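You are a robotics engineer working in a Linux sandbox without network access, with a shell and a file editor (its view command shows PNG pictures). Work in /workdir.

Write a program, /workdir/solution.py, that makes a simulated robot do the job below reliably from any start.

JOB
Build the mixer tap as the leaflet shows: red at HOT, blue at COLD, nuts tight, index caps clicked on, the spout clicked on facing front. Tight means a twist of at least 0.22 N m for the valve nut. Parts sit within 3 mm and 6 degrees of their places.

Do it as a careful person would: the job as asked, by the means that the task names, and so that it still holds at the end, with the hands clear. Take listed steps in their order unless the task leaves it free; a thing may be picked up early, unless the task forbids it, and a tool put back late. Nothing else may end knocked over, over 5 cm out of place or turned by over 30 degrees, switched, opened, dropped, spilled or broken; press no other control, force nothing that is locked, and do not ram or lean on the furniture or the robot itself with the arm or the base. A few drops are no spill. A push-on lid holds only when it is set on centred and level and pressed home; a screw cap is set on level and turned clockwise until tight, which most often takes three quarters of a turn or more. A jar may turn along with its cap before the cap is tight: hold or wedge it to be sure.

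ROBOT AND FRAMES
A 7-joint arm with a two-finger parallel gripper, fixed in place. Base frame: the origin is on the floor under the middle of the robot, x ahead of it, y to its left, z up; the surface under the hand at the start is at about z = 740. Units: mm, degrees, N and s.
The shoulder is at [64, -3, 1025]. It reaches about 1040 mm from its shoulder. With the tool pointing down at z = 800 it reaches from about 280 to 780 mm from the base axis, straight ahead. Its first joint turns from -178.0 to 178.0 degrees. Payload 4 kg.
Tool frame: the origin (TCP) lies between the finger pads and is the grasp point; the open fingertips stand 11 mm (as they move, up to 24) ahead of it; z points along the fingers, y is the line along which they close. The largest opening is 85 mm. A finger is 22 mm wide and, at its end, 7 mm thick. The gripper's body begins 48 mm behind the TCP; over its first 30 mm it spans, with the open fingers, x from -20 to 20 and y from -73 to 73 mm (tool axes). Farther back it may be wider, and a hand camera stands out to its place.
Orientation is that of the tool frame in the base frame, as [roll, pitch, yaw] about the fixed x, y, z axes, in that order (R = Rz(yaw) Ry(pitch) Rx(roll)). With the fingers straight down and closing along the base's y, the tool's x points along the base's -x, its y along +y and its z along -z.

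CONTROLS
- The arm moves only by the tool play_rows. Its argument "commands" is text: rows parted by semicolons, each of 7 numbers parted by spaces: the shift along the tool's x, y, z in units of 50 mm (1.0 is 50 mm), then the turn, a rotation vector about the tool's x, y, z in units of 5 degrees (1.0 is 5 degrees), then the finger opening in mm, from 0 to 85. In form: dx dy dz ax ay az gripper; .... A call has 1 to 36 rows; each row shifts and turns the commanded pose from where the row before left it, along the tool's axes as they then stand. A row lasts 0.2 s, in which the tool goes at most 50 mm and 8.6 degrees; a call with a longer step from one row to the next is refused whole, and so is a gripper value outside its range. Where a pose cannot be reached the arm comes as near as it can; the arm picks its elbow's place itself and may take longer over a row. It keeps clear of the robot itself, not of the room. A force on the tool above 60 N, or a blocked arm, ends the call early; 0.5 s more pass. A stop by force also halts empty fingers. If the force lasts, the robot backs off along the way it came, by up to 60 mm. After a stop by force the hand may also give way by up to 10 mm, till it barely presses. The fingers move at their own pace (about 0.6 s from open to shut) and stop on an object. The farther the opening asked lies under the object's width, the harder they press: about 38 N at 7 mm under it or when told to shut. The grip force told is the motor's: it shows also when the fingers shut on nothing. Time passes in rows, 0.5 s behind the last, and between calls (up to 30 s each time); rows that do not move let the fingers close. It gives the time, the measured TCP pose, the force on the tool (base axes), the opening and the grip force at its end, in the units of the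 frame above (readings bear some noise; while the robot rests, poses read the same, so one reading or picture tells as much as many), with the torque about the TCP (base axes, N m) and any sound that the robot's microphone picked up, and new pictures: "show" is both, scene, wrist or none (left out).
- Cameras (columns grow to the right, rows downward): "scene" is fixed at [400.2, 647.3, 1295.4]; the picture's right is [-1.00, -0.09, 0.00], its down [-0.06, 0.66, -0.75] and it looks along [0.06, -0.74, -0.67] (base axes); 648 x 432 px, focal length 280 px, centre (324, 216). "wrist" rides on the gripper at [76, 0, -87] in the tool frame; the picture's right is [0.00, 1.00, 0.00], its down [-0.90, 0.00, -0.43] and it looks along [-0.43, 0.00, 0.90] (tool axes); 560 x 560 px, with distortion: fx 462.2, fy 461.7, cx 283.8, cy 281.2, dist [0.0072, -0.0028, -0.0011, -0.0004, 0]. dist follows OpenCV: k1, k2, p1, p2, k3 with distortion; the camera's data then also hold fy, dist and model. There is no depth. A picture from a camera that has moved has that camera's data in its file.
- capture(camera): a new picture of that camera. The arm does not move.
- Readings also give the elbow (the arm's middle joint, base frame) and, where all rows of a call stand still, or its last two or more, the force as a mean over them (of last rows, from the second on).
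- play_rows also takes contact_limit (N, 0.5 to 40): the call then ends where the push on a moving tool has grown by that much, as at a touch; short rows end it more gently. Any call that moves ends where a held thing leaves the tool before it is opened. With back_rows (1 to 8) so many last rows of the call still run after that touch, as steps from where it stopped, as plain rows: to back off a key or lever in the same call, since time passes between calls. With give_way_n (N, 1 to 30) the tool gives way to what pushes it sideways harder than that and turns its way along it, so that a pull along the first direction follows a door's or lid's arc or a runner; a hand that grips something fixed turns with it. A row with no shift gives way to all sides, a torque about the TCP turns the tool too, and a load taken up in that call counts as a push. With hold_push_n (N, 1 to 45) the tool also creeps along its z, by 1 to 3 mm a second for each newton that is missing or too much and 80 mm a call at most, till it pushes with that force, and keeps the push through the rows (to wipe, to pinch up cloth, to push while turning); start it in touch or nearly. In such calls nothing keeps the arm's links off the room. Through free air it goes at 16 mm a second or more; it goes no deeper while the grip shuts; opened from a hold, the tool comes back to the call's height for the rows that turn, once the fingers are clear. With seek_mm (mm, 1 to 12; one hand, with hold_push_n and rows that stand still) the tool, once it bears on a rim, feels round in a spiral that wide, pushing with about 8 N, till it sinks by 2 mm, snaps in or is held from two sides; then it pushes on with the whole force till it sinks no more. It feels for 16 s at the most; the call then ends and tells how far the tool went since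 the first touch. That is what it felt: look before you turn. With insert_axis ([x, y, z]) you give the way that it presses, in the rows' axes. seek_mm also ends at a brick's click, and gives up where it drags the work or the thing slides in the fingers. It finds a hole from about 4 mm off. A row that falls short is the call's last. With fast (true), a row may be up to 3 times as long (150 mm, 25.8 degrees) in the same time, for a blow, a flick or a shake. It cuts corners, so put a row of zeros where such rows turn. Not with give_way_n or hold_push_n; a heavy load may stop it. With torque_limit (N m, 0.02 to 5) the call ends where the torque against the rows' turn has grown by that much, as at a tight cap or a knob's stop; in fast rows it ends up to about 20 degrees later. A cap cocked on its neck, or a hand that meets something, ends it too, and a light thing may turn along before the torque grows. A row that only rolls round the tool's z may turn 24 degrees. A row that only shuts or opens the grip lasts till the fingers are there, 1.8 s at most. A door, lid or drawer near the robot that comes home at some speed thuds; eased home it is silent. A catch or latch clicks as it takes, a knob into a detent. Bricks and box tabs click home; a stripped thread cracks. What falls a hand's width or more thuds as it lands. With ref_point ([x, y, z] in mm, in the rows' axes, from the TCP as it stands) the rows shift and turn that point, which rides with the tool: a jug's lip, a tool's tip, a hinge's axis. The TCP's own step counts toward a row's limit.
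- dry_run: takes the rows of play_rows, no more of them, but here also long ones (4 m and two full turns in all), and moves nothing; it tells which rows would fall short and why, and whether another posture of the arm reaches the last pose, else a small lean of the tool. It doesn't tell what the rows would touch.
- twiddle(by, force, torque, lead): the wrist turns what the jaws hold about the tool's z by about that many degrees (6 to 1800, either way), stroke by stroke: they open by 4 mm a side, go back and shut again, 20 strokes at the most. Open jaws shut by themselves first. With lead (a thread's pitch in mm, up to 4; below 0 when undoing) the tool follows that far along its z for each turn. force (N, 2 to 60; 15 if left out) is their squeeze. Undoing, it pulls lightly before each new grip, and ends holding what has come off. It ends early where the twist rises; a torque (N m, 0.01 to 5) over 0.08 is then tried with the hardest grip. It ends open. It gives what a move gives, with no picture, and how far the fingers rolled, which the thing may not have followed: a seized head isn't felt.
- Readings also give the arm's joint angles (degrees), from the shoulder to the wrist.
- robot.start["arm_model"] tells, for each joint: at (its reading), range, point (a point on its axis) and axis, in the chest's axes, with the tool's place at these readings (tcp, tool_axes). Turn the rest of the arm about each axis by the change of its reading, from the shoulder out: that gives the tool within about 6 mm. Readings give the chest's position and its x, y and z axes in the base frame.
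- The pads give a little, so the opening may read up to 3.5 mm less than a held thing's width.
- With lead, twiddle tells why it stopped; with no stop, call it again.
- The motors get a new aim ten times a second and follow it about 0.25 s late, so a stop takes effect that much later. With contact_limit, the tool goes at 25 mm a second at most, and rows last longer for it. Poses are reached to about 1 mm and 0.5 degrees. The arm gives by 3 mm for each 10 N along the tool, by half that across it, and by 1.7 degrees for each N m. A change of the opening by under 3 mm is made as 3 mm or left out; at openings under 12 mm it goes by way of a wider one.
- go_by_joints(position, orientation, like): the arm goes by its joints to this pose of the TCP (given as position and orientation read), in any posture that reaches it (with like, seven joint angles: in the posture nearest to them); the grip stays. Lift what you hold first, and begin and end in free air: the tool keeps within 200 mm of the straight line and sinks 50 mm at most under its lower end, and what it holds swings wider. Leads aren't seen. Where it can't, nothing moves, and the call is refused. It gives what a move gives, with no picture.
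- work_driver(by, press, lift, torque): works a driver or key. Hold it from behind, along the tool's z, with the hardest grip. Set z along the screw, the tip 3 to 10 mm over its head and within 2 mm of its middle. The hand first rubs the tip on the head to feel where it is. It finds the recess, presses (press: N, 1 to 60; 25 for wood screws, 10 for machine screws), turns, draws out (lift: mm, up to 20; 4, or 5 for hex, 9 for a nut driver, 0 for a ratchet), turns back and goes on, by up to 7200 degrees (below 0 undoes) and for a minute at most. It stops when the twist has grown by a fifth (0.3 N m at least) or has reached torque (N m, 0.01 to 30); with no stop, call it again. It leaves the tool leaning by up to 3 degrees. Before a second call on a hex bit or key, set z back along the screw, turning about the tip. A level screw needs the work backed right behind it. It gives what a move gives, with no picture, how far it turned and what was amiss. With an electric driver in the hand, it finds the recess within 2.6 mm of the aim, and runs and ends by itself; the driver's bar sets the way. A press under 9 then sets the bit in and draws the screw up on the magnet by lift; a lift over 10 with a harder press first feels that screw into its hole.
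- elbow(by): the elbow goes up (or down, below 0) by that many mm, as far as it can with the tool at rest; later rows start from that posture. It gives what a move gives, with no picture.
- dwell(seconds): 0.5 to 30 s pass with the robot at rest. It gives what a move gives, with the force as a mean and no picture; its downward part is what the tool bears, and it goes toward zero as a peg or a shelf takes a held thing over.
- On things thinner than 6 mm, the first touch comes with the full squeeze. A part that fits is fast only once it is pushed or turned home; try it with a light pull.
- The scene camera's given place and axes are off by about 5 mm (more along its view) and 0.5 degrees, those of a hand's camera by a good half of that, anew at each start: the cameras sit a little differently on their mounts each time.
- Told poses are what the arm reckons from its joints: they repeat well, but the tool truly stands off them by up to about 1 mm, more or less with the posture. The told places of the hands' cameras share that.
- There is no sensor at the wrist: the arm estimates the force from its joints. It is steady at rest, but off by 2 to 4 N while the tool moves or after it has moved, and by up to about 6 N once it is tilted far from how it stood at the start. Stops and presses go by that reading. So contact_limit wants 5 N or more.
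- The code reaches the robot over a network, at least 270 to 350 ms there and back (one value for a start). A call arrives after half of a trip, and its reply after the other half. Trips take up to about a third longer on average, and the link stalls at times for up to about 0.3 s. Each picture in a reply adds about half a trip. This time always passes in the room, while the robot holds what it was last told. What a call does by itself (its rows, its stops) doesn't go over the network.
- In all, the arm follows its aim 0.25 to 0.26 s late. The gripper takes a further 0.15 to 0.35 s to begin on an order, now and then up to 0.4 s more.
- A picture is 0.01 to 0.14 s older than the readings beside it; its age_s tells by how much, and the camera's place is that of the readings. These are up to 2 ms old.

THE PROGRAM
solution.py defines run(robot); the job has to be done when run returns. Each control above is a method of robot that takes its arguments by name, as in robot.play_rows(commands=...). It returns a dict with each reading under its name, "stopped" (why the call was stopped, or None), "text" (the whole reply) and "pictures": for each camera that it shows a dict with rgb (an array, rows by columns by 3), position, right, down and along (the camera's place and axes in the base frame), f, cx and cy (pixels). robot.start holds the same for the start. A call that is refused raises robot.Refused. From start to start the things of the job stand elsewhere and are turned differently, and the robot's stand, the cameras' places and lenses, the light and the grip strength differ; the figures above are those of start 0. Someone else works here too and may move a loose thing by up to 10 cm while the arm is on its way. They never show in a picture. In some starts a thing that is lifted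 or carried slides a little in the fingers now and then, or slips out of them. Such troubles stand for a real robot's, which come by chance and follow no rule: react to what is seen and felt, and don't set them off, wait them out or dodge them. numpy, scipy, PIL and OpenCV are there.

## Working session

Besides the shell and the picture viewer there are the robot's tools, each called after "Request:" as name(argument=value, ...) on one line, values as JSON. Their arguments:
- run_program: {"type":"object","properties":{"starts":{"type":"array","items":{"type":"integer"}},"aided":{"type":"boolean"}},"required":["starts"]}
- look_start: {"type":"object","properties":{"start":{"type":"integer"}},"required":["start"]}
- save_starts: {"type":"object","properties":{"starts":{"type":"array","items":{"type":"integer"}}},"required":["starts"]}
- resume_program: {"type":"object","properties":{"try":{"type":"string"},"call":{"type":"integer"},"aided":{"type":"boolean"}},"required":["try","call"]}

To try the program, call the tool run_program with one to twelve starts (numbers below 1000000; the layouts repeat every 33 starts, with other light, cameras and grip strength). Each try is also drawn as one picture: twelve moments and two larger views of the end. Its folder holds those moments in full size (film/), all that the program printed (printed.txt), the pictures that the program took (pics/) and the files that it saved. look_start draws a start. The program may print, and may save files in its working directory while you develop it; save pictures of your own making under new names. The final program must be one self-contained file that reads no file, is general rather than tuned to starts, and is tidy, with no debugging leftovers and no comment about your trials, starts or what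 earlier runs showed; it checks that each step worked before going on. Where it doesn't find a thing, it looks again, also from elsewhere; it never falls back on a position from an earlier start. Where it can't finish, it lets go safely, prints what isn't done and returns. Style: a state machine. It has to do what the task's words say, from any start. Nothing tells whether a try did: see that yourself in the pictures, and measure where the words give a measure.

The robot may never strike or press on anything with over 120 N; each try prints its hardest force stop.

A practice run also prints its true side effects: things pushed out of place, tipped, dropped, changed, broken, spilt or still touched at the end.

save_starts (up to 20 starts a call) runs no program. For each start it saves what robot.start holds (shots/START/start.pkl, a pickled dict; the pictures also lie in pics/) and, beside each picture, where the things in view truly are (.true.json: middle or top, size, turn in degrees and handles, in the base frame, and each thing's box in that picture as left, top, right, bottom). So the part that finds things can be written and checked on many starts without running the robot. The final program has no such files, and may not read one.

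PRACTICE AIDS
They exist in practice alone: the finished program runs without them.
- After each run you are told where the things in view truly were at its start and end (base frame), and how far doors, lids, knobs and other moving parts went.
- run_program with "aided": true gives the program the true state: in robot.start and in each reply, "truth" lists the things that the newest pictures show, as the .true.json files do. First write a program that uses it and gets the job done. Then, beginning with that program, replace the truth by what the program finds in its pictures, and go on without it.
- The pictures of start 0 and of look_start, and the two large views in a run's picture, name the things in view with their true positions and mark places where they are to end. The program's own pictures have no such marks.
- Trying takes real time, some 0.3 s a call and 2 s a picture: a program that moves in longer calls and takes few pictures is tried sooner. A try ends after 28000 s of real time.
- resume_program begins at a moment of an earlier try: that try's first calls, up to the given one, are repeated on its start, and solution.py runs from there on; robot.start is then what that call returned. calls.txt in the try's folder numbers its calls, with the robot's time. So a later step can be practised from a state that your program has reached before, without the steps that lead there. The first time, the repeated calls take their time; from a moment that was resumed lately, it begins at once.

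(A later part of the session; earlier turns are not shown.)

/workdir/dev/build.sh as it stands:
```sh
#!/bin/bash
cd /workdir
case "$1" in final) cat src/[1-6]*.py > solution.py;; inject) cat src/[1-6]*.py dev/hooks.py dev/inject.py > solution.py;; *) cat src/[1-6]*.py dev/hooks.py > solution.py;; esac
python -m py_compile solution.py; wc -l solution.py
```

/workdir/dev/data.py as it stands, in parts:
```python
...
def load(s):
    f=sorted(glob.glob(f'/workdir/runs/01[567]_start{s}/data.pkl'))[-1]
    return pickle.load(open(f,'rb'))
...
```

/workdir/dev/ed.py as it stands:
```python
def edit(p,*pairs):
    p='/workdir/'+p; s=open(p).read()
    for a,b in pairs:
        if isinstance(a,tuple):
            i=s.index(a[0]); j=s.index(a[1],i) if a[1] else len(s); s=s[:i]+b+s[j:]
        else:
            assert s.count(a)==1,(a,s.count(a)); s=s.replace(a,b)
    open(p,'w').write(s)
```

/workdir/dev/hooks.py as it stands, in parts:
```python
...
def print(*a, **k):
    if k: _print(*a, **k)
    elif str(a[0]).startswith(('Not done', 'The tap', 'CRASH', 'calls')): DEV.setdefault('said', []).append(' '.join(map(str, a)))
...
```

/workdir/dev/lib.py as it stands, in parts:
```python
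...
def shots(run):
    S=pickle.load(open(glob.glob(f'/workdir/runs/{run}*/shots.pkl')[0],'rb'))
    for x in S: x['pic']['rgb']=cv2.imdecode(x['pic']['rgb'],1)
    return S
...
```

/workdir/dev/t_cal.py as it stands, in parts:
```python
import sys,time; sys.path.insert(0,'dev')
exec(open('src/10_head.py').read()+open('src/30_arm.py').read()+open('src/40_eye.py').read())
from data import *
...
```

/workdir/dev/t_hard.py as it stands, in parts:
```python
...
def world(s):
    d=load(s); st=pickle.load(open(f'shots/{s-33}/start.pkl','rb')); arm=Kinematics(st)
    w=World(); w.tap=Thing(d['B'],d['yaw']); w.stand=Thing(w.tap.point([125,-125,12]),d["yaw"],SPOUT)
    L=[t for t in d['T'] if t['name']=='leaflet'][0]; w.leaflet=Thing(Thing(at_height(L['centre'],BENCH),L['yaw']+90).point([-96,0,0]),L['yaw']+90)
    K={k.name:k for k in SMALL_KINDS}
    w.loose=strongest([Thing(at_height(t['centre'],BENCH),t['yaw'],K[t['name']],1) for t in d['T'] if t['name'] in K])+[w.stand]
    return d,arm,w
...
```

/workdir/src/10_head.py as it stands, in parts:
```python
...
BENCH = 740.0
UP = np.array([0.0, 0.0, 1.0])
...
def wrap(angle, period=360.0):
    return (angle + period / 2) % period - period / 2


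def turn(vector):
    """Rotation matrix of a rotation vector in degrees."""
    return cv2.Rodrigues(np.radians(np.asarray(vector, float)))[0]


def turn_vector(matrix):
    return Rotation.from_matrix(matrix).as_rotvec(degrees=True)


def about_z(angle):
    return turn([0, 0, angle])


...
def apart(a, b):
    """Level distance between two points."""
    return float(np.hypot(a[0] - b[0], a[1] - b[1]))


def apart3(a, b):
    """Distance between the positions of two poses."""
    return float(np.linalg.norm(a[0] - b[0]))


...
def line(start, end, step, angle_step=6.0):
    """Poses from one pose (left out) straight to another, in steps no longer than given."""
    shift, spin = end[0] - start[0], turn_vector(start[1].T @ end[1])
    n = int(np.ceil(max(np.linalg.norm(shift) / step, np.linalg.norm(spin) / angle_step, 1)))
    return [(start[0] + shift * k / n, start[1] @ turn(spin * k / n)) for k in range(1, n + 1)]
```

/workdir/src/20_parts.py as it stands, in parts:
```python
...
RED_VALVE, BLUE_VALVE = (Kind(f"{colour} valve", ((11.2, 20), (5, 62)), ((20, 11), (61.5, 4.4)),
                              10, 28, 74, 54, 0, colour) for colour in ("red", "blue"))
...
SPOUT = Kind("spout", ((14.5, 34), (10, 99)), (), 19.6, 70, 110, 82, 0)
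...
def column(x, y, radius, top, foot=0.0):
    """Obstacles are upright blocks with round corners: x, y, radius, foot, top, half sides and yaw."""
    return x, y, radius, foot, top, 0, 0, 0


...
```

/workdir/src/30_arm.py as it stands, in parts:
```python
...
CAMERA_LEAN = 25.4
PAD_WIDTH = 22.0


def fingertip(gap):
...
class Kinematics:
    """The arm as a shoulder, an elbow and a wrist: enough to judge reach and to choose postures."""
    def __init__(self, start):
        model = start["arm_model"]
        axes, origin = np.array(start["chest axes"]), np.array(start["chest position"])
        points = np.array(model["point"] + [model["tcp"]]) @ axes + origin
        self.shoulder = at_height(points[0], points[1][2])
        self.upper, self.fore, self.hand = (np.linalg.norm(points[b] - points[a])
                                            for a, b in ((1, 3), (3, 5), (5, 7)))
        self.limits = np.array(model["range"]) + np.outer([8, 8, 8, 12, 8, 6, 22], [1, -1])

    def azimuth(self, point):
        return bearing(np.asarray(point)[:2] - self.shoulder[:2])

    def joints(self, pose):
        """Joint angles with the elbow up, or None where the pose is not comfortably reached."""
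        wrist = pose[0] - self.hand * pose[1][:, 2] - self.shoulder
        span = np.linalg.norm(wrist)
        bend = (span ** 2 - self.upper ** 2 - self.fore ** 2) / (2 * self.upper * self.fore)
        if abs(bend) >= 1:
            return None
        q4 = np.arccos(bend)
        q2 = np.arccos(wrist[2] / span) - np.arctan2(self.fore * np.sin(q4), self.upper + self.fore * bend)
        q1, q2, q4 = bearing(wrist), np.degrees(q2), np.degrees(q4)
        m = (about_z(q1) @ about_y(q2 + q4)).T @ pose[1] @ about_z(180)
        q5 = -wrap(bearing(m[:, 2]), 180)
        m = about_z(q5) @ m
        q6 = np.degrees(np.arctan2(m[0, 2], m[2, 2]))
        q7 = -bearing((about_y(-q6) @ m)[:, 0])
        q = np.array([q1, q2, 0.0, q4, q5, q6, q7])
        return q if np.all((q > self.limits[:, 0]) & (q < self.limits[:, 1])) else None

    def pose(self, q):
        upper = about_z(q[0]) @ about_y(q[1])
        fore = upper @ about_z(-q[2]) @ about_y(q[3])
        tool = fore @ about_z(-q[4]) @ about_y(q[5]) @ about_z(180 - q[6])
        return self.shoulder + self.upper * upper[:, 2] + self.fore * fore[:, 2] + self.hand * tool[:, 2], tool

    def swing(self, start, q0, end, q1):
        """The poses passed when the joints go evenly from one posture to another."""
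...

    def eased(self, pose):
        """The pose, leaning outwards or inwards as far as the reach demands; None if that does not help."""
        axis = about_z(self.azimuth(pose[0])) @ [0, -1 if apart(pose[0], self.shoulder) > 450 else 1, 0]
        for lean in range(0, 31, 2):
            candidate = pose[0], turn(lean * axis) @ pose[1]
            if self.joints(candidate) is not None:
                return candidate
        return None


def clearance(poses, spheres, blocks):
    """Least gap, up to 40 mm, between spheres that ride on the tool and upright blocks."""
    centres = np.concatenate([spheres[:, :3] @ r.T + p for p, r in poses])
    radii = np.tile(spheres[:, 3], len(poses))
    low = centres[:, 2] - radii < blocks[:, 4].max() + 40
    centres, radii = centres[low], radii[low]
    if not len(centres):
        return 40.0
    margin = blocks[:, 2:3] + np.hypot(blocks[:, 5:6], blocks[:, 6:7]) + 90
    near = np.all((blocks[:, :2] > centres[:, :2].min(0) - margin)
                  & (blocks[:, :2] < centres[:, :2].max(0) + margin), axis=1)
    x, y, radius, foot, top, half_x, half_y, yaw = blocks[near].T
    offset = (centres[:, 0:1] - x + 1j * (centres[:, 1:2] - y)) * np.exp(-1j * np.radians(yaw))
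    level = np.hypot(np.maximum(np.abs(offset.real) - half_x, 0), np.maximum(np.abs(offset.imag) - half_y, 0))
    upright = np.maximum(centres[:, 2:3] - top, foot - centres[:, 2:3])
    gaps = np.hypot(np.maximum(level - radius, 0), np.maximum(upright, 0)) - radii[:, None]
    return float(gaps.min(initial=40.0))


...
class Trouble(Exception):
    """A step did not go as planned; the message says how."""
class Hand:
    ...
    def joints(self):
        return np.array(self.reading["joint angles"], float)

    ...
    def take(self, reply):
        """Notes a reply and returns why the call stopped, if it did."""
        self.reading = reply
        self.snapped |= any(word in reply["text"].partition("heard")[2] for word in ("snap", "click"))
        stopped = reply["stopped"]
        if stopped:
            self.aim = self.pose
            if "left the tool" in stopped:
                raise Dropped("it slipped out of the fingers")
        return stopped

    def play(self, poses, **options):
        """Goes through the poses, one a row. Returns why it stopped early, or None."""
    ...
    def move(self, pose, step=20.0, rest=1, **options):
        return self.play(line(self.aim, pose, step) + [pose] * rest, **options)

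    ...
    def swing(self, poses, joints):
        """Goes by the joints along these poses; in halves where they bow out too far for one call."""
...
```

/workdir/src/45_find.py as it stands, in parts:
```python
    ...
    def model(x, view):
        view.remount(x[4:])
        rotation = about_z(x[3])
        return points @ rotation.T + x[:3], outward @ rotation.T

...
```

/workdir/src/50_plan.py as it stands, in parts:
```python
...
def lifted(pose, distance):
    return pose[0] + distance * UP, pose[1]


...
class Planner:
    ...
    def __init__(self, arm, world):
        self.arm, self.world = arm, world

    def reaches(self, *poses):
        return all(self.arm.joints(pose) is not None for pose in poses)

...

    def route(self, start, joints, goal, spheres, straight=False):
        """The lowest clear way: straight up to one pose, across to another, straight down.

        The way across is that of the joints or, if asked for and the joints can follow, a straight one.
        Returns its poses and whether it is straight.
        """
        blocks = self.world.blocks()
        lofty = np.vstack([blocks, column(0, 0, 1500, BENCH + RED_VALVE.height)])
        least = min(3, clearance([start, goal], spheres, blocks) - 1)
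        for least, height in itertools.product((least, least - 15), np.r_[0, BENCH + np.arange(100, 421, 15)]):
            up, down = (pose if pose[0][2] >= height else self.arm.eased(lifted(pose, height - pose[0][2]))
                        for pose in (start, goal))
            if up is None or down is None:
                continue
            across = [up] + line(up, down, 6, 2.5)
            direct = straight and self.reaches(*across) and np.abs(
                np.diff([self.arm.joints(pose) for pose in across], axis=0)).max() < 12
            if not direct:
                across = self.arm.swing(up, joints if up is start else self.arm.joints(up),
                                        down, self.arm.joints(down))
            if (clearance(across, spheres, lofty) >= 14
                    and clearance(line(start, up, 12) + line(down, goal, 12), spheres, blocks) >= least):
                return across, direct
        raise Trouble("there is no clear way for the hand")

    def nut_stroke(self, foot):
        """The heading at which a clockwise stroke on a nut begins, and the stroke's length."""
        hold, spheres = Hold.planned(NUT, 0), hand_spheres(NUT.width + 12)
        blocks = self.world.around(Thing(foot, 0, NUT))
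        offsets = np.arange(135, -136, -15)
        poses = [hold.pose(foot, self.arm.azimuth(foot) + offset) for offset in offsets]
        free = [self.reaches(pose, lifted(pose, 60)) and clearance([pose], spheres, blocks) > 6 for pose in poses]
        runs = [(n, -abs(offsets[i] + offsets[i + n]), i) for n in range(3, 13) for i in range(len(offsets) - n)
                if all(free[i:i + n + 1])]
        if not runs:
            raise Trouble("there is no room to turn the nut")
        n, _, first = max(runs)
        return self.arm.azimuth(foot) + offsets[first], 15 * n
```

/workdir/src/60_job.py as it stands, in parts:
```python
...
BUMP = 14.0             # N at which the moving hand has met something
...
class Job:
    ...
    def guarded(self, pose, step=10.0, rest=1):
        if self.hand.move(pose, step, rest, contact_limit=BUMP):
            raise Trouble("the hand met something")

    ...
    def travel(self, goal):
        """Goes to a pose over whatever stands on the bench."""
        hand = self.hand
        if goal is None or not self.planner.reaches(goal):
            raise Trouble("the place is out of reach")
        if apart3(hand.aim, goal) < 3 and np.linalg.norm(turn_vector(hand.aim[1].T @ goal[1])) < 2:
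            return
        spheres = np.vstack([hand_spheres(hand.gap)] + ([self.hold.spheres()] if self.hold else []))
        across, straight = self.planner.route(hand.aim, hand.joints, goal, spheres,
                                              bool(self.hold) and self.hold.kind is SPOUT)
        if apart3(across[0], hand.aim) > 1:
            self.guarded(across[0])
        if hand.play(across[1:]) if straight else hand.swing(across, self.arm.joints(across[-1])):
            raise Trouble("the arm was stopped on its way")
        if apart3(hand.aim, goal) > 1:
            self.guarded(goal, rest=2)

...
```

```bash
cd /workdir && export OMP_NUM_THREADS=1 OPENBLAS_NUM_THREADS=1 && cat > /tmp/a.py <<'E'
exec(open('/workdir/dev/lib.py').read())
st=pickle.load(open('shots/0/start.pkl','rb')); arm=Kinematics(st)
def P(p,o): return np.array(p,float),Rotation.from_euler('xyz',o,degrees=True).as_matrix()
for z in (945,920,900,878,885): print(z,np.round(arm.joints(P([566.4,252.8,z],[180,-52.6,-9.5])),1))
print(arm.joints(P([658.5,278.8,841],[-177.9,-35.9,34.6])))
S=shots('030_start122'); 
for i in range(48,52): print(S[i]['n'],S[i]['pose'][0])
E
python /tmp/a.py; grep -c "the arm was stopped" runs/030_start122/log.txt; grep -B3 "^SETBACK.*stopped on its way" runs/030_start122/log.txt | cut -c1-150 | head -30
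```

```text
945 [  48.1   30.2    0.   114.2   89.4   42.1 -132.9]
920 [ 48.1  33.3   0.  115.3 -85.9 -42.2  40.8]
900 [ 48.1  35.9   0.  116.  -82.3 -42.6  35.9]
878 [ 48.1  38.9   0.  116.6 -78.5 -43.2  30.7]
885 [ 48.1  38.    0.  116.4 -79.7 -43.   32.3]
[ 20.09671926  42.6688661    0.          97.85659382 -65.3030263
  11.57041391  76.76016103]
150 [631.8 314.5 887.9]
154 [566.3 253.  878.2]
163 [ 449.2  376.  1079.2]
165 [ 442.1  165.2 1079.1]
22
   #155 play t345 {'contact_limit': 14.0} aim [566.4, 252.8, 878.7] at [566.5, 253.0, 884.8] [179.9, -52.6, -9.5] F [1.5, 0.3, 0.1] T [0.03, 0.2, -0.2
   #156 go_b t352  aim [658.4, 278.9, 840.9] at [658.5, 278.8, 841.0] [-177.9, -35.9, 34.6] F [1.5, -1.9, -0.5] T [0.3, 0.47, 0.16] g 85.2 q3 -24 
   #157 go_b t357  aim [647.9, 162.2, 892.2] at [641.2, 166.5, 811.9] [-177.6, -16.1, 52.2] F [5.1, 2.3, 1.5] T [0.13, 0.54, -0.07] g 85.2 q3 -6 stops
SETBACK valve nut hot the arm was stopped on its way
--
   #226 play t502 {'contact_limit': 14.0} aim [566.4, 253.3, 878.7] at [566.6, 253.0, 885.0] [-180.0, -52.5, -10.0] F [3.6, 2.5, -0.9] T [-0.32, 0.27,
   #227 go_b t510  aim [659.0, 278.6, 841.5] at [658.9, 278.4, 841.6] [-177.9, -35.9, 34.3] F [2.7, 0.9, 0.0] T [-0.06, 0.51, -0.19] g 85.2 q3 -24 sto
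   #228 go_b t515  aim [647.2, 162.0, 892.2] at [640.9, 167.7, 810.3] [-177.9, -16.7, 52.4] F [5.3, 5.0, 0.2] T [-0.16, 0.38, -0.38] g 85.2 q3 -6 stop
SETBACK valve nut hot the arm was stopped on its way
--
   #268 play t605 {'contact_limit': 14.0} aim [566.5, 253.7, 878.9] at [566.9, 253.4, 884.1] [179.9, -52.4, -9.7] F [1.2, -0.3, -0.1] T [0.11, 0.3, -0
   #269 go_b t612  aim [659.2, 279.2, 841.7] at [659.8, 279.3, 842.1] [-177.8, -36.2, 34.3] F [4.1, -1.0, 1.4] T [0.07, 0.65, 0.31] g 85.2 q3 -24 stop
   #270 go_b t617  aim [647.4, 162.5, 892.4] at [640.0, 167.0, 812.2] [-177.2, -16.3, 52.5] F [7.7, 1.7, 1.4] T [0.08, 0.9, -0.13] g 85.2 q3 -6 stops 
SETBACK valve nut hot the arm was stopped on its way
--
   #310 play t710 {'contact_limit': 14.0} aim [566.5, 253.9, 878.8] at [567.2, 254.1, 884.6] [-179.9, -52.3, -10.4] F [2.0, 0.1, 1.2] T [-0.09, 0.46, 
   #311 go_b t717  aim [659.4, 278.9, 842.0] at [659.8, 278.5, 841.5] [-177.8, -35.9, 34.0] F [3.0, 2.0, 0.0] T [-0.2, 0.45, -0.05] g 85.2 q3 -23 stop
   #312 go_b t722  aim [646.9, 162.3, 892.3] at [640.2, 166.5, 813.7] [-177.3, -16.1, 52.2] F [6.3, 5.0, 1.2] T [-0.18, 0.85, -0.34] g 85.2 q3 -6 stop
SETBACK valve nut hot the arm was stopped on its way
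--
   #381 play t868 {'contact_limit': 14.0} aim [566.3, 253.3, 878.8] at [566.6, 252.8, 884.6] [-179.9, -52.6, -9.8] F [0.9, 0.8, 1.6] T [-0.03, 0.45, -
   #382 go_b t876  aim [658.7, 278.9, 841.4] at [658.7, 279.4, 840.6] [-177.5, -36.1, 34.1] F [1.7, -1.5, -0.6] T [-0.07, 0.23, -0.08] g 85.2 q3 -24 s
   #383 go_b t881  aim [647.2, 162.2, 892.3] at [641.3, 167.1, 809.6] [-178.1, -16.7, 51.6] F [6.7, 1.5, -0.4] T [0.06, 0.7, -0.09] g 85.2 q3 -6 stops
SETBACK valve nut hot the arm was stopped on its way
--
   #423 play t971 {'contact_limit': 14.0} aim [566.7, 253.3, 878.9] at [566.1, 254.1, 884.6] [-179.8, -52.7, -9.8] F [2.2, -0.7, 0.2] T [-0.23, 0.21, 
   #424 go_b t978  aim [659.1, 279.2, 841.4] at [658.7, 280.2, 841.5] [-177.9, -36.0, 34.4] F [2.9, -2.1, -0.5] T [0.09, 0.55, 0.16] g 85.2 q3 -23 sto
   #425 go_b t983  aim [647.9, 162.4, 892.3] at [641.9, 166.4, 811.2] [-178.2, -16.5, 52.0] F [5.2, 3.9, 1.0] T [-0.25, 0.68, -0.15] g 85.2 q3 -7 stop
SETBACK valve nut hot the arm was stopped on its way
--
```

```bash
cd /workdir && grep -l "out of reach, appr" runs/02[5-9]*/log.txt runs/030*/log.txt; grep -h "out of reach, appr" runs/02[5-9]*/log.txt | cut -c1-400 | head; echo; cat runs/02[5-9]*/log.txt runs/030*/log.txt | grep -o " q3 -*[0-9]* .*" | sed 's/ q3 -*[0-9]* //' | sed 's/[0-9.-]\+/N/g' | cut -c1-140 | sort | uniq -c | sort -rn | head -40
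```

```text
runs/025_start92/log.txt
runs/025_start93/log.txt
runs/025_start95/log.txt
runs/030_start120/log.txt
runs/030_start125/log.txt
   #92 play t202 {'contact_limit': 14.0} aim [711.4, 6.4, 835.9] at [703.2, 16.4, 815.3] [-162.2, 23.4, -18.5] F [0.2, 0.4, 0.5] T [-0.04, 0.22, 0.29] g 36.5 q3 3 out of reach, approached as far as the arm can: row 3 (row 3: joint 4 at its end (1 is at the shoulder); short by 3.0 mm and 1.0 degrees)
   #90 play t215 {'contact_limit': 14.0} aim [663.2, 215.5, 839.4] at [653.3, 210.9, 813.0] [179.8, 19.2, 27.7] F [0.2, 0.1, -0.6] T [-0.17, 0.03, -0.1] g 36.0 q3 -0 out of reach, approached as far as the arm can: row 4 (row 4: joint 4 at its end (1 is at the shoulder); short by 8.0 mm and 2.0 degrees)
   #102 play t253  aim [452.3, 216.1, 760.6] at [447.2, 219.1, 763.9] [179.4, -62.9, -17.4] F [-0.9, -2.8, 1.6] T [0.51, 0.13, 0.14] g 35.8 q3 -52 out of reach, approached as far as the arm can: row 2 (row 2: joint 6, 7 at its end (1 is at the shoulder); short by 9.0 mm and 0.0 degrees)

  19458 
    890 stopped in row N: TOUCH
    353 stops so far: N, the hardest at N N
    161 stopped in row N: the torque grew by the amount asked; the commanded pose is now the measured one
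     61 heard: snap | stopped in row N: TOUCH
     32 heard: snap
     20 heard: thud
     18 stopped in row N: the held thing left the tool; the commanded pose is now the measured one
     13 out of reach, approached as far as the arm can: row N (row N: joint N at its end (N is at the shoulder); short by N mm and N degrees)
     11 stops so far: N, the hardest at N N | stopped: the force on the tool passed its limit at N N (the readings are from after the stop); the com
     10 the tool went since the first touch: [N, N, N] | stopped in row N: it sank and bears again, or is held from two sides; the commanded pose is
      5 heard: thud | stopped: the held thing left the tool; the commanded pose is now the measured one
      5 heard: thud | stopped in row N: the held thing left the tool; the commanded pose is now the measured one
      3 the tool went since the first touch: [N, N, N]
      3 out of reach, approached as far as the arm can: row N (row N: joint N, N at its end (N is at the shoulder); short by N mm and N degrees)
      2 the tool went since the first touch: [N, N, N] | heard: snap | stopped in row N: it sank and bears again, or is held from two sides; the com
      2 stopped: the held thing left the tool; the commanded pose is now the measured one
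      1 stops so far: N, the hardest at N N | stopped in row N: TOUCH
      1 heard: thud, thud | stopped: the held thing left the tool; the commanded pose is now the measured one
      1 heard: thud, thud
```

```bash
cd /workdir && for s in 120 125; do echo == $s; grep -nE "^(FIT|AIM|ADVANCE|CHECK_HANDLE|INJECT|SETBACK|RELEASE) ?(cross|twist|red index|blue index)|   twist|TRUE cross handle" runs/030_start$s/log.txt | cut -c1-150; done
```

```text
== 120
826:      TRUE cross handle [549.0, -305.0, 795.0] yaw -1.0 tilt 0 [784.0, 805.0]
832:FIT cross handle hot
834:      TRUE cross handle [600.0, 160.0, 885.0] yaw 90.0 tilt 0 [875.0, 896.0]
838:RELEASE cross handle hot
847:CHECK_HANDLE cross handle hot
849:      TRUE cross handle [601.0, 160.0, 836.0] yaw 90.0 tilt 0 [826.0, 847.0]
851:ADVANCE cross handle hot
852:   twist -0.3
866:      TRUE cross handle [449.0, 104.0, 795.0] yaw -62.0 tilt 0 [785.0, 806.0]
872:FIT cross handle cold
874:      TRUE cross handle [601.0, -21.0, 886.0] yaw -90.0 tilt 0 [875.0, 896.0]
877:INJECT twist -2.7
880:RELEASE cross handle cold
890:CHECK_HANDLE cross handle cold
892:      TRUE cross handle [601.0, -20.0, 836.0] yaw -93.0 tilt 0 [826.0, 847.0]
894:ADVANCE cross handle cold
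895:   twist -2.7
917:INJECT red index cap [523.9, 328.5, 844.8]
918:SETBACK red index cap hot it was let go
1066:FIT red index cap hot
1072:RELEASE red index cap hot
1081:ADVANCE red index cap hot
1102:FIT blue index cap cold
1108:RELEASE blue index cap cold
1117:ADVANCE blue index cap cold
1604:INJECT twist 7.8
== 125
636:      TRUE cross handle [649.0, 297.0, 795.0] yaw -174.0 tilt 0 [785.0, 806.0]
642:FIT cross handle hot
644:      TRUE cross handle [601.0, 9.0, 886.0] yaw -180.0 tilt 0 [875.0, 896.0]
647:INJECT twist -0.7
650:RELEASE cross handle hot
659:CHECK_HANDLE cross handle hot
661:      TRUE cross handle [601.0, 9.0, 836.0] yaw 179.0 tilt 0 [826.0, 847.0]
663:ADVANCE cross handle hot
664:   twist -0.8
678:      TRUE cross handle [571.0, -451.0, 795.0] yaw -50.0 tilt 0 [785.0, 806.0]
684:FIT cross handle cold
686:      TRUE cross handle [600.0, -171.0, 885.0] yaw -90.0 tilt 0 [874.0, 895.0]
689:INJECT twist -3.8
692:RELEASE cross handle cold
702:CHECK_HANDLE cross handle cold
704:      TRUE cross handle [600.0, -171.0, 836.0] yaw -94.0 tilt 0 [826.0, 847.0]
706:ADVANCE cross handle cold
707:   twist -3.0
728:FIT red index cap hot
734:RELEASE red index cap hot
743:ADVANCE red index cap hot
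765:FIT blue index cap cold
771:RELEASE blue index cap cold
780:ADVANCE blue index cap cold
1006:   twist 1.1
1031:   twist 0.1
```

```bash
cd /workdir && grep -B8 -A6 "out of reach, appr" runs/030_start125/log.txt | cut -c1-330
```

```text
   #394 go_b t951  aim [494.3, -235.4, 897.4] at [494.5, -235.5, 897.6] [179.9, -43.5, 111.7] F [-2.4, -0.8, 2.0] T [0.0, -0.68, -0.34] g 85.2 q3 0 
   #395 capture 82
EXAMINE valve shroud cold
   suspects []
SETBACK valve shroud cold it is nowhere to be seen
COUNT_SETBACK valve shroud cold it is nowhere to be seen
WITHDRAW valve shroud cold
   #396 play t956  aim [494.3, -235.4, 897.4] at [494.5, -235.5, 897.7] [179.9, -43.5, 111.7] F [-2.3, -0.8, 1.9] T [0.01, -0.67, -0.34] g 85.2 q3 0 
   #397 play t958  aim [494.3, -235.4, 897.4] at [503.5, -259.3, 924.5] [179.9, -43.4, 111.7] F [-1.4, 2.8, 1.2] T [-0.42, -0.5, 0.0] g 85.2 q3 -22 out of reach, approached as far as the arm can: row 5 (row 5: joint 6 at its end (1 is at the shoulder); short by 5.0 mm and 0.0 degrees)
SEARCH valve shroud cold
   #398 play t959  aim [506.9, -267.3, 933.7] at [503.5, -258.9, 924.2] [179.8, -43.4, 111.7] F [-1.3, 2.9, 1.2] T [-0.45, -0.49, 0.0] g 85.2 q3 -22 
   #399 go_b t967  aim [441.4, 231.8, 1078.8] at [441.6, 231.7, 1078.9] [180.0, -25.2, 31.3] F [-0.9, 2.2, 1.3] T [-0.17, -0.24, -0.06] g 85.2 q3 -9 
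   #400 capture 83
   #401 go_b t970  aim [435.7, 26.0, 1078.8] at [436.0, 25.6, 1078.7] [-180.0, -25.4, 3.8] F [0.6, 0.3, 3.7] T [0.23, 0.24, -0.02] g 85.2 q3 1 
   #402 capture 84
--
   #442 play t1077 {'contact_limit': 10.0} aim [482.0, -149.3, 809.1] at [464.9, -155.5, 776.5] [-179.6, 30.4, 18.5] F [-0.9, -0.9, 3.5] T [0.37, -0.36, -0.07] g 64.0 q3 2 
   #443 play t1079  aim [464.1, -155.3, 776.7] at [464.8, -155.5, 777.0] [-179.9, 30.0, 18.4] F [-2.6, -0.4, 2.0] T [0.26, -0.37, -0.04] g 48.4 q3 2 
   #444 play t1082  aim [464.1, -155.3, 776.7] at [464.6, -155.8, 821.2] [-179.9, 30.0, 18.4] F [-1.6, 0.2, -0.8] T [0.07, -0.16, -0.14] g 48.4 q3 2 
SET_DOWN valve shroud cold
   hold lean 63 [-12.0, -0.0, 18.2] [0, 90]
   #445 play t1087 {'contact_limit': 14.0} aim [464.1, -155.3, 821.7] at [464.5, -155.5, 915.4] [-179.9, 30.0, 18.4] F [-4.0, 0.1, 1.2] T [0.06, -0.75, -0.04] g 48.4 q3 2 
   #446 go_b t1095  aim [459.7, -185.2, 915.0] at [459.7, -185.3, 915.1] [-169.6, -57.0, 12.2] F [-2.0, -0.4, 2.3] T [0.04, -0.12, 0.08] g 48.4 q3 1 
   #447 play t1101 {'contact_limit': 14.0} aim [459.7, -185.2, 915.0] at [459.7, -185.3, 803.7] [179.7, -63.0, 21.3] F [-0.9, 0.7, 3.5] T [0.06, 0.13, 0.08] g 48.4 q3 56 
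   #448 play t1106 {'contact_limit': 10.0} aim [459.7, -185.2, 803.9] at [462.5, -185.9, 767.7] [-179.6, -62.5, 20.8] F [1.0, -0.4, 2.6] T [0.11, 0.18, 0.23] g 48.4 q3 53 out of reach, approached as far as the arm can: row 20 (row 20: joint 6, 7 at its end (1 is at the shoulder); short by 3.0 mm and 0.0 degrees)
   #449 play t1108  aim [459.7, -185.2, 750.9] at [463.1, -186.2, 784.6] [-179.7, -62.5, 20.9] F [0.9, -0.5, 0.7] T [0.21, -0.11, 0.17] g 48.4 q3 54 
WITHDRAW valve shroud cold
   #450 play t1109  aim [459.7, -185.2, 767.7] at [463.0, -186.2, 784.5] [-179.6, -62.5, 20.8] F [0.7, -0.3, 1.8] T [0.19, -0.14, 0.13] g 62.8 q3 54 
   #451 play t1111  aim [459.7, -185.2, 767.7] at [451.7, -192.5, 792.9] [-178.2, -62.3, 19.6] F [0.7, 0.0, 3.9] T [0.08, 0.16, 0.04] g 62.8 q3 56 out of reach, approached as far as the arm can: row 3 (row 3: joint 6, 7 at its end (1 is at the shoulder); short by 10.0 mm and 0.0 degrees)
EXAMINE valve shroud cold
   suspects [([469.8, -181.3, 752.9], 0, 0.0)]
   #452 play t1113  aim [418.2, -201.2, 790.4] at [451.8, -192.4, 793.0] [-178.3, -62.3, 19.6] F [0.7, 0.0, 4.0] T [0.07, 0.18, 0.04] g 84.8 q3 56 
   #453 play t1117 {'contact_limit': 14.0} aim [418.2, -201.2, 790.4] at [452.2, -193.3, 872.4] [-163.9, -53.5, 7.2] F [0.1, -0.7, 3.5] T [0.14, -0.08, 0.08] g 84.8 q3 55 
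   #454 go_b t1133  aim [492.3, -174.8, 901.4] at [492.5, -175.0, 901.3] [179.9, -22.6, -163.8] F [-0.4, 0.2, 1.6] T [0.17, -0.18, -0.14] g 84.8 q3 2 
      TRUE valve shroud [476.0, -183.0, 753.0] yaw -145.0 tilt 0 [740.0, 766.0]
```

```bash
cd /workdir && export OMP_NUM_THREADS=1 OPENBLAS_NUM_THREADS=1 && cat > /tmp/e.py <<'E'
exec(open('/workdir/dev/ed.py').read())
edit('src/30_arm.py',
('''        self.limits = np.array(model["range"]) + np.outer([8, 8, 8, 12, 8, 6, 22], [1, -1])
''','''        self.range = np.array(model["range"])
'''),
('''    def joints(self, pose):
        """Joint angles with the elbow up, or None where the pose is not comfortably reached."""
''','''    def joints(self, pose, near=None):
        """Joint angles with the elbow up, or None where the pose is not comfortably reached.

        The wrist has two ways to any pose; with `near`, it keeps to the way of those angles if it can.
        """
'''),
('''        q = np.array([q1, q2, 0.0, q4, q5, q6, q7])
        return q if np.all((q > self.limits[:, 0]) & (q < self.limits[:, 1])) else None
''','''        q = np.array([q1, q2, 0.0, q4, q5, q6, q7])
        if np.any(q < self.range[:, 0] + JOINT_MARGINS) or np.any(q > self.range[:, 1] - JOINT_MARGINS):
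            return None
        flipped = np.array([*q[:4], wrap(q5 + 180), -q6, wrap(q7 + 180)])
        if near is not None and abs(flipped[4] - near[4]) < 90 and np.all(np.abs(flipped) < self.range[:, 1] - 3):
            return flipped
        return q
'''),
(('''    def eased(self, pose):''','''

def clearance('''),'''    def eased(self, pose):
        """The pose, leaning outwards, inwards or down as far as the reach demands; None if that does not help."""
        outwards = about_z(self.azimuth(pose[0])) @ [0, -1 if apart(pose[0], self.shoulder) > 450 else 1, 0]
        down = np.cross(UP, pose[1][:, 2])
        for lean, axis in itertools.product(range(0, 41, 2), (outwards, down)):
            candidate = pose[0], turn(lean * axis) @ pose[1]
            if self.joints(candidate) is not None:
                return candidate
        return None
'''),
('''PAD_WIDTH = 22.0
''','''PAD_WIDTH = 22.0
JOINT_MARGINS = np.array([8, 8, 8, 12, 8, 6, 22])
'''),
('''        stopped = reply["stopped"]
''','''        stopped = reply["stopped"] or ("out of reach" if "out of reach" in reply["text"] else None)
'''))
edit('src/50_plan.py',
('''        self.arm, self.world = arm, world
''','''        self.arm, self.world = arm, world
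        self.floor = BENCH      # ways across that are higher than this are tried first
'''),
(('''    def route(''','''    def nut_stroke('''),'''    def route(self, start, joints, goal, spheres, straight=False):
        """The lowest clear way: straight up to one pose, across to another, straight down.

        The way across is that of the joints or, if asked for and the joints can follow, a straight one.
        Returns its poses and, unless it is straight, the joint angles at its end.
        """
        arm, blocks = self.arm, self.world.blocks()
        lofty = np.vstack([blocks, column(0, 0, 1500, BENCH + RED_VALVE.height)])
        least = min(3, clearance([start, goal], spheres, blocks) - 1)
        heights = sorted(BENCH + np.r_[0, 100:421:15], key=lambda height: max(self.floor - height, 0))
        for least, height in itertools.product((least, least - 15), heights):
            up, down = (pose if pose[0][2] > height - 1 else arm.eased(lifted(pose, height - pose[0][2]))
                        for pose in (start, goal))
            if up is None or down is None:
                continue
            across, ending = [up] + line(up, down, 6, 2.5), None
            if not (straight and self.reaches(*across)
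                    and np.abs(np.diff([arm.joints(pose) for pose in across], axis=0)).max() < 12):
                ending = arm.joints(down, arm.joints(goal))
                across = arm.swing(up, joints if up is start else arm.joints(up, joints), down, ending)
            if (clearance(across, spheres, lofty) >= 14
                    and clearance(line(start, up, 12) + line(down, goal, 12), spheres, blocks) >= least):
                return across, ending
        raise Trouble("there is no clear way for the hand")

'''))
edit('src/60_job.py',
(('''        across, straight = self.planner.route(''','''        if apart3(hand.aim, goal) > 1:'''),'''        straight = bool(self.hold) and self.hold.kind is SPOUT
        while True:
            across, joints = self.planner.route(hand.aim, hand.joints, goal, spheres, straight)
            if apart3(across[0], hand.aim) < 0.5:
                break
            self.guarded(across[0])
        if hand.play(across[1:]) if joints is None else hand.swing(across, joints):
            self.planner.floor = max(across[0][0][2], across[-1][0][2]) + 90
            raise Trouble("the arm was stopped on its way")
'''),
('''        """Goes to a pose over whatever stands on the bench."""''','''        """Goes to a pose over whatever stands on the bench. Once risen, it plans anew from how the joints stand."""'''),
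('''        if apart3(hand.aim, goal) > 1:
            self.guarded(goal, rest=2)''','''        if apart3(hand.aim, goal) > 0.5:
            self.guarded(goal, rest=2)'''),
('''        if self.hand.move(pose, step, rest, contact_limit=BUMP):
            raise Trouble("the hand met something")''','''        if self.hand.move(pose, step, rest, contact_limit=BUMP):
            raise Trouble("the hand was stopped on its way")'''))
E
python /tmp/e.py; grep -n "limits\|\.route(" src/*.py dev/*.py; cat > /tmp/a.py <<'E'
exec(open('/workdir/dev/lib.py').read())
st=pickle.load(open('shots/0/start.pkl','rb')); arm=Kinematics(st)
def P(p,o): return np.array(p,float),Rotation.from_euler('xyz',o,degrees=True).as_matrix()
g=P([459.7,-185.2,803.9],[179.7,-63,21.3]); qg=arm.joints(g); print(qg)
for z in (760,803,830,860,890,915):
    p=arm.eased(lifted(g,z-803.9)); print(z,np.round(turn_vector(p[1]@g[1].T)),np.round(arm.joints(p)),np.round(arm.joints(p,qg)))
g=P([613.4,-23.1,917.5],[177.1,-87.1,100.9])
for z in (0,30,60,100,150,200):
    p=arm.eased(lifted(g,z)); print(z,p and (np.round(turn_vector(p[1]@g[1].T)),np.round(p[1][:,2],2),np.round(arm.joints(p))))
E
python /tmp/a.py
```

```text
src/60_job.py:101:            across, joints = self.planner.route(hand.aim, hand.joints, goal, spheres, straight)
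dev/t10.py:11:    try: print(len(P.route(pose,arm.joints(pose),lifted(goal,45),S,True)[0]))
dev/t_hard2.py:11:      arm.limits[3]=np.array(pickle.load(open(f'shots/{s-33}/start.pkl','rb'))['arm_model']['range'][3])+[margin,-12]
dev/t_hard2.py:20:      print(s,arm.limits[3],sorted(res)[::-1][:14])
dev/t_plan.py:17:        try: r1=P.route(cur,arm.joints(cur),look,hand_spheres(open_for(kind)))
dev/t_plan.py:22:        try: r2=P.route(a,arm.joints(a),hov,np.vstack([hand_spheres(kind.width),hold.spheres()]))
[-63.39387166  56.51071258   0.         129.63250238  81.29957568
 -63.76832813   6.97121601]
760 [0. 0. 0.] [-63.  64.   0. 127.  79. -65.  13.] [-63.  64.   0. 127.  79. -65.  13.]
803 [0. 0. 0.] [-63.  57.   0. 130.  81. -64.   7.] [-63.  57.   0. 130.  81. -64.   7.]
830 [0. 0. 0.] [-63.  52.   0. 131.  83. -63.   3.] [-63.  52.   0. 131.  83. -63.   3.]
860 [0. 0. 0.] [-63.  46.   0. 131.  85. -63.  -2.] [-63.  46.   0. 131.  85. -63.  -2.]
890 [0. 0. 0.] [-63.  41.   0. 131.  88. -63.  -8.] [-63.  41.   0. 131.  88. -63.  -8.]
915 [3. 7. 0.] [-61.  33.   0. 127. -82.  58. 150.] [-61.  33.   0. 127.  98. -58. -30.]
0 (array([-14.,  -2.,  -0.]), array([-0.13,  0.95, -0.29]), array([-28.,  71.,   0.,  48., -56., 111., 131.]))
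30 (array([-16.,  -2.,   0.]), array([-0.13,  0.94, -0.32]), array([-28.,  68.,   0.,  48., -55., 111., 129.]))
60 (array([-20.,  -3.,   0.]), array([-0.13,  0.91, -0.39]), array([-27.,  63.,   0.,  49., -53., 110., 126.]))
100 (array([-26.,  -4.,   0.]), array([-0.12,  0.87, -0.48]), array([-26.,  58.,   0.,  48., -51., 110., 122.]))
150 (array([-38.,  -5.,   0.]), array([-0.11,  0.75, -0.65]), array([-24.,  51.,   0.,  43., -43., 110., 115.]))
200 None
```

```bash
cd /workdir && dev/build.sh inject
```

```text
2058 solution.py
```

Request:
run_program(starts=[120,122,126,127,128,129], aided=true)

```text
start 120: the program ran to its end; ended at 2153 s after 908 calls; force stops 0; side effects: none; picture: runs/031_start120/film.png
truly, at the start (base frame, mm): red valve middle [728.0, 300.0, 771.0], turned 165.0 degrees; valve shroud middle [705.0, 226.0, 753.0], turned 118.0 degrees; cross handle middle [449.0, 105.0, 750.0], turned -62.0 degrees; blue valve middle [424.0, -133.0, 771.0], turned 35.0 degrees; valve shroud middle [813.0, 5.0, 753.0], turned 154.0 degrees; cross handle middle [548.0, -304.0, 750.0], turned 3.0 degrees; bearing ring middle [632.0, 309.0, 744.0], turned -170.0 degrees; spout collar middle [698.0, -295.0, 747.0], turned 44.0 degrees; valve nut middle [490.0, 240.0, 748.0], turned -98.0 degrees; red index cap middle [515.0, 345.0, 747.0], turned -96.0 degrees; valve nut middle [605.0, -128.0, 748.0], turned -106.0 degrees; blue index cap middle [546.0, -206.0, 747.0], turned -97.0 degrees; swan neck spout middle [725.0, 4.0, 838.0], turned -180.0 degrees
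truly, at the end (base frame, mm): valve shroud middle [601.0, 159.0, 813.0], turned 107.0 degrees; cross handle middle [600.0, -21.0, 836.0], turned -90.0 degrees; valve shroud middle [599.0, -21.0, 813.0], turned -164.0 degrees; cross handle middle [601.0, 159.0, 836.0], turned 90.0 degrees; spout collar middle [600.0, 69.0, 815.0], turned 158.0 degrees; red index cap middle [600.0, 160.0, 855.0], turned -116.0 degrees; blue index cap middle [600.0, -21.0, 855.0], turned -76.0 degrees; swan neck spout middle [541.0, 70.0, 908.0], turned -90.0 degrees
calls 900 sim 2152.5 real 1361 0 calls 900 sim 2152.5 real 1361

start 122: the program ran to its end; ended at 2585 s after 971 calls; force stops 0; side effects: none; picture: runs/031_start122/film.png
truly, at the start (base frame, mm): red valve middle [479.0, 12.0, 771.0], turned -65.0 degrees; valve shroud middle [470.0, 285.0, 753.0], turned -17.0 degrees; cross handle middle [697.0, 224.0, 750.0], turned -20.0 degrees; blue valve middle [712.0, -234.0, 771.0], turned 74.0 degrees; valve shroud middle [831.0, -30.0, 753.0], turned -86.0 degrees; cross handle middle [842.0, -159.0, 750.0], turned -68.0 degrees; bearing ring middle [489.0, 152.0, 744.0], turned 155.0 degrees; spout collar middle [618.0, -242.0, 747.0], turned 56.0 degrees; valve nut middle [644.0, 305.0, 748.0], turned -64.0 degrees; red index cap middle [579.0, 363.0, 747.0], turned -117.0 degrees; valve nut middle [489.0, -130.0, 748.0], turned -38.0 degrees; blue index cap middle [439.0, -62.0, 747.0], turned -127.0 degrees; swan neck spout middle [725.0, 4.0, 838.0], turned 180.0 degrees
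truly, at the end (base frame, mm): valve shroud middle [600.0, 159.0, 813.0], turned -22.0 degrees; cross handle middle [601.0, 159.0, 836.0], turned 0.0 degrees; valve shroud middle [600.0, -21.0, 813.0], turned -66.0 degrees; cross handle middle [600.0, -20.0, 836.0], turned -90.0 degrees; spout collar middle [600.0, 69.0, 815.0], turned 128.0 degrees; red index cap middle [600.0, 159.0, 855.0], turned 85.0 degrees; blue index cap middle [600.0, -20.0, 855.0], turned -99.0 degrees; swan neck spout middle [541.0, 70.0, 908.0], turned -90.0 degrees
calls 968 sim 2584.9 real 1512 0 calls 968 sim 2584.9 real 1512

start 126: the program ran to its end; ended at 2369 s after 1040 calls; force stops 0; side effects: none; picture: runs/031_start126/film.png
truly, at the start (base frame, mm): red valve middle [627.0, 337.0, 771.0], turned 14.0 degrees; valve shroud middle [391.0, 115.0, 753.0], turned -54.0 degrees; cross handle middle [485.0, 95.0, 750.0], turned -154.0 degrees; blue valve middle [470.0, -298.0, 771.0], turned -65.0 degrees; valve shroud middle [843.0, 26.0, 753.0], turned -51.0 degrees; cross handle middle [907.0, -246.0, 750.0], turned -52.0 degrees; bearing ring middle [696.0, 84.0, 744.0], turned 85.0 degrees; spout collar middle [491.0, -166.0, 747.0], turned -137.0 degrees; valve nut middle [516.0, 202.0, 748.0], turned -113.0 degrees; red index cap middle [608.0, 234.0, 747.0], turned 145.0 degrees; valve nut middle [632.0, -207.0, 748.0], turned -99.0 degrees; blue index cap middle [666.0, -282.0, 747.0], turned -72.0 degrees; swan neck spout middle [725.0, -46.0, 838.0], turned 180.0 degrees
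truly, at the end (base frame, mm): red valve middle [600.0, 110.0, 825.0], turned -5.0 degrees; valve shroud middle [601.0, 109.0, 813.0], turned -44.0 degrees; cross handle middle [600.0, 109.0, 836.0], turned -90.0 degrees; blue valve middle [600.0, -71.0, 825.0], turned -37.0 degrees; valve shroud middle [600.0, -72.0, 813.0], turned -55.0 degrees; cross handle middle [872.0, -305.0, 750.0], turned -44.0 degrees; bearing ring middle [696.0, 84.0, 744.0], turned 85.0 degrees; spout collar middle [491.0, -166.0, 747.0], turned -137.0 degrees; red index cap middle [608.0, 234.0, 747.0], turned 145.0 degrees; blue index cap middle [666.0, -282.0, 747.0], turned -72.0 degrees; swan neck spout middle [725.0, -46.0, 838.0], turned 180.0 degrees
Not done: cross handle (cold) 6 calls 1040 sim 2369.2 real 1533

start 127: the program ran to its end; ended at 1979 s after 750 calls; force stops 0; side effects: none; picture: runs/031_start127/film.png
truly, at the start (base frame, mm): red valve middle [483.0, -50.0, 771.0], turned -168.0 degrees; valve shroud middle [471.0, 85.0, 753.0], turned 58.0 degrees; cross handle middle [699.0, 464.0, 750.0], turned 116.0 degrees; blue valve middle [736.0, -172.0, 771.0], turned 171.0 degrees; valve shroud middle [829.0, -82.0, 753.0], turned -21.0 degrees; cross handle middle [851.0, -189.0, 750.0], turned 127.0 degrees; bearing ring middle [718.0, 177.0, 744.0], turned 164.0 degrees; spout collar middle [566.0, -259.0, 747.0], turned -148.0 degrees; valve nut middle [627.0, 308.0, 748.0], turned -99.0 degrees; red index cap middle [458.0, 307.0, 747.0], turned -78.0 degrees; valve nut middle [667.0, -140.0, 748.0], turned -173.0 degrees; blue index cap middle [530.0, -127.0, 747.0], turned -86.0 degrees; swan neck spout middle [725.0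, 4.0, 838.0], turned 180.0 degrees
truly, at the end (base frame, mm): valve shroud middle [601.0, 160.0, 813.0], turned 112.0 degrees; cross handle middle [600.0, -20.0, 836.0], turned 168.0 degrees; valve shroud middle [601.0, -20.0, 813.0], turned -5.0 degrees; cross handle middle [601.0, 160.0, 836.0], turned 179.0 degrees; spout collar middle [601.0, 70.0, 815.0], turned -68.0 degrees; red index cap middle [601.0, 160.0, 855.0], turned -99.0 degrees; blue index cap middle [600.0, -20.0, 855.0], turned -159.0 degrees; swan neck spout middle [541.0, 70.0, 908.0], turned -90.0 degrees
calls 747 sim 1979.0 real 1226 0 calls 747 sim 1979.0 real 1226

start 128: the program ran to its end; ended at 1025 s after 550 calls; force stops 0; side effects: none; picture: runs/031_start128/film.png
truly, at the start (base frame, mm): red valve middle [505.0, -19.0, 771.0], turned -130.0 degrees; valve shroud middle [652.0, 356.0, 753.0], turned -85.0 degrees; cross handle middle [420.0, 109.0, 750.0], turned -164.0 degrees; blue valve middle [792.0, -189.0, 771.0], turned 72.0 degrees; valve shroud middle [708.0, -158.0, 753.0], turned -47.0 degrees; cross handle middle [743.0, -264.0, 750.0], turned -99.0 degrees; bearing ring middle [673.0, 447.0, 744.0], turned -94.0 degrees; spout collar middle [518.0, -264.0, 747.0], turned 97.0 degrees; valve nut middle [500.0, 294.0, 748.0], turned -91.0 degrees; red index cap middle [636.0, 279.0, 747.0], turned -50.0 degrees; valve nut middle [606.0, -166.0, 748.0], turned -92.0 degrees; blue index cap middle [504.0, -105.0, 747.0], turned -119.0 degrees; swan neck spout middle [725.0, 4.0, 838.0], turned 180.0 degrees
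truly, at the end (base frame, mm): valve shroud middle [652.0, 356.0, 753.0], turned -85.0 degrees; cross handle middle [420.0, 109.0, 750.0], turned -164.0 degrees; blue valve middle [792.0, -189.0, 771.0], turned 72.0 degrees; valve shroud middle [708.0, -158.0, 753.0], turned -47.0 degrees; cross handle middle [743.0, -264.0, 750.0], turned -99.0 degrees; bearing ring middle [673.0, 447.0, 744.0], turned -94.0 degrees; spout collar middle [518.0, -264.0, 747.0], turned 97.0 degrees; valve nut middle [500.0, 294.0, 748.0], turned -91.0 degrees; red index cap middle [636.0, 279.0, 747.0], turned -50.0 degrees; valve nut middle [606.0, -166.0, 748.0], turned -92.0 degrees; blue index cap middle [504.0, -105.0, 747.0], turned -119.0 degrees; swan neck spout middle [725.0, 4.0, 838.0], turned 180.0 degrees
Not done: red valve (hot) 13 calls 550 sim 1024.6 real 813

start 129: the program ran to its end; ended at 2969 s after 1157 calls; force stops 0; side effects: none; picture: runs/031_start129/film.png
truly, at the start (base frame, mm): red valve middle [504.0, 438.0, 771.0], turned -90.0 degrees; valve shroud middle [471.0, 120.0, 753.0], turned -134.0 degrees; cross handle middle [642.0, 361.0, 750.0], turned 162.0 degrees; blue valve middle [880.0, -55.0, 771.0], turned -172.0 degrees; valve shroud middle [488.0, -44.0, 753.0], turned 42.0 degrees; cross handle middle [363.0, -47.0, 750.0], turned -112.0 degrees; bearing ring middle [713.0, 193.0, 744.0], turned -163.0 degrees; spout collar middle [672.0, -310.0, 747.0], turned 10.0 degrees; valve nut middle [481.0, 202.0, 748.0], turned 131.0 degrees; red index cap middle [548.0, 358.0, 747.0], turned -73.0 degrees; valve nut middle [716.0, -136.0, 748.0], turned -54.0 degrees; blue index cap middle [485.0, -180.0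, 747.0], turned -117.0 degrees; swan neck spout middle [725.0, 4.0, 838.0], turned 180.0 degrees
truly, at the end (base frame, mm): valve shroud middle [600.0, 159.0, 813.0], turned -121.0 degrees; cross handle middle [600.0, -21.0, 836.0], turned -165.0 degrees; valve shroud middle [600.0, -21.0, 813.0], turned 0.0 degrees; cross handle middle [601.0, 160.0, 836.0], turned -92.0 degrees; spout collar middle [600.0, 70.0, 815.0], turned 166.0 degrees; red index cap middle [600.0, 160.0, 855.0], turned -93.0 degrees; blue index cap middle [600.0, -21.0, 855.0], turned -115.0 degrees; swan neck spout middle [484.0, -244.0, 752.0], turned 145.0 degrees
Not done: spout (middle) 1 calls 1155 sim 2968.6 real 1734
```

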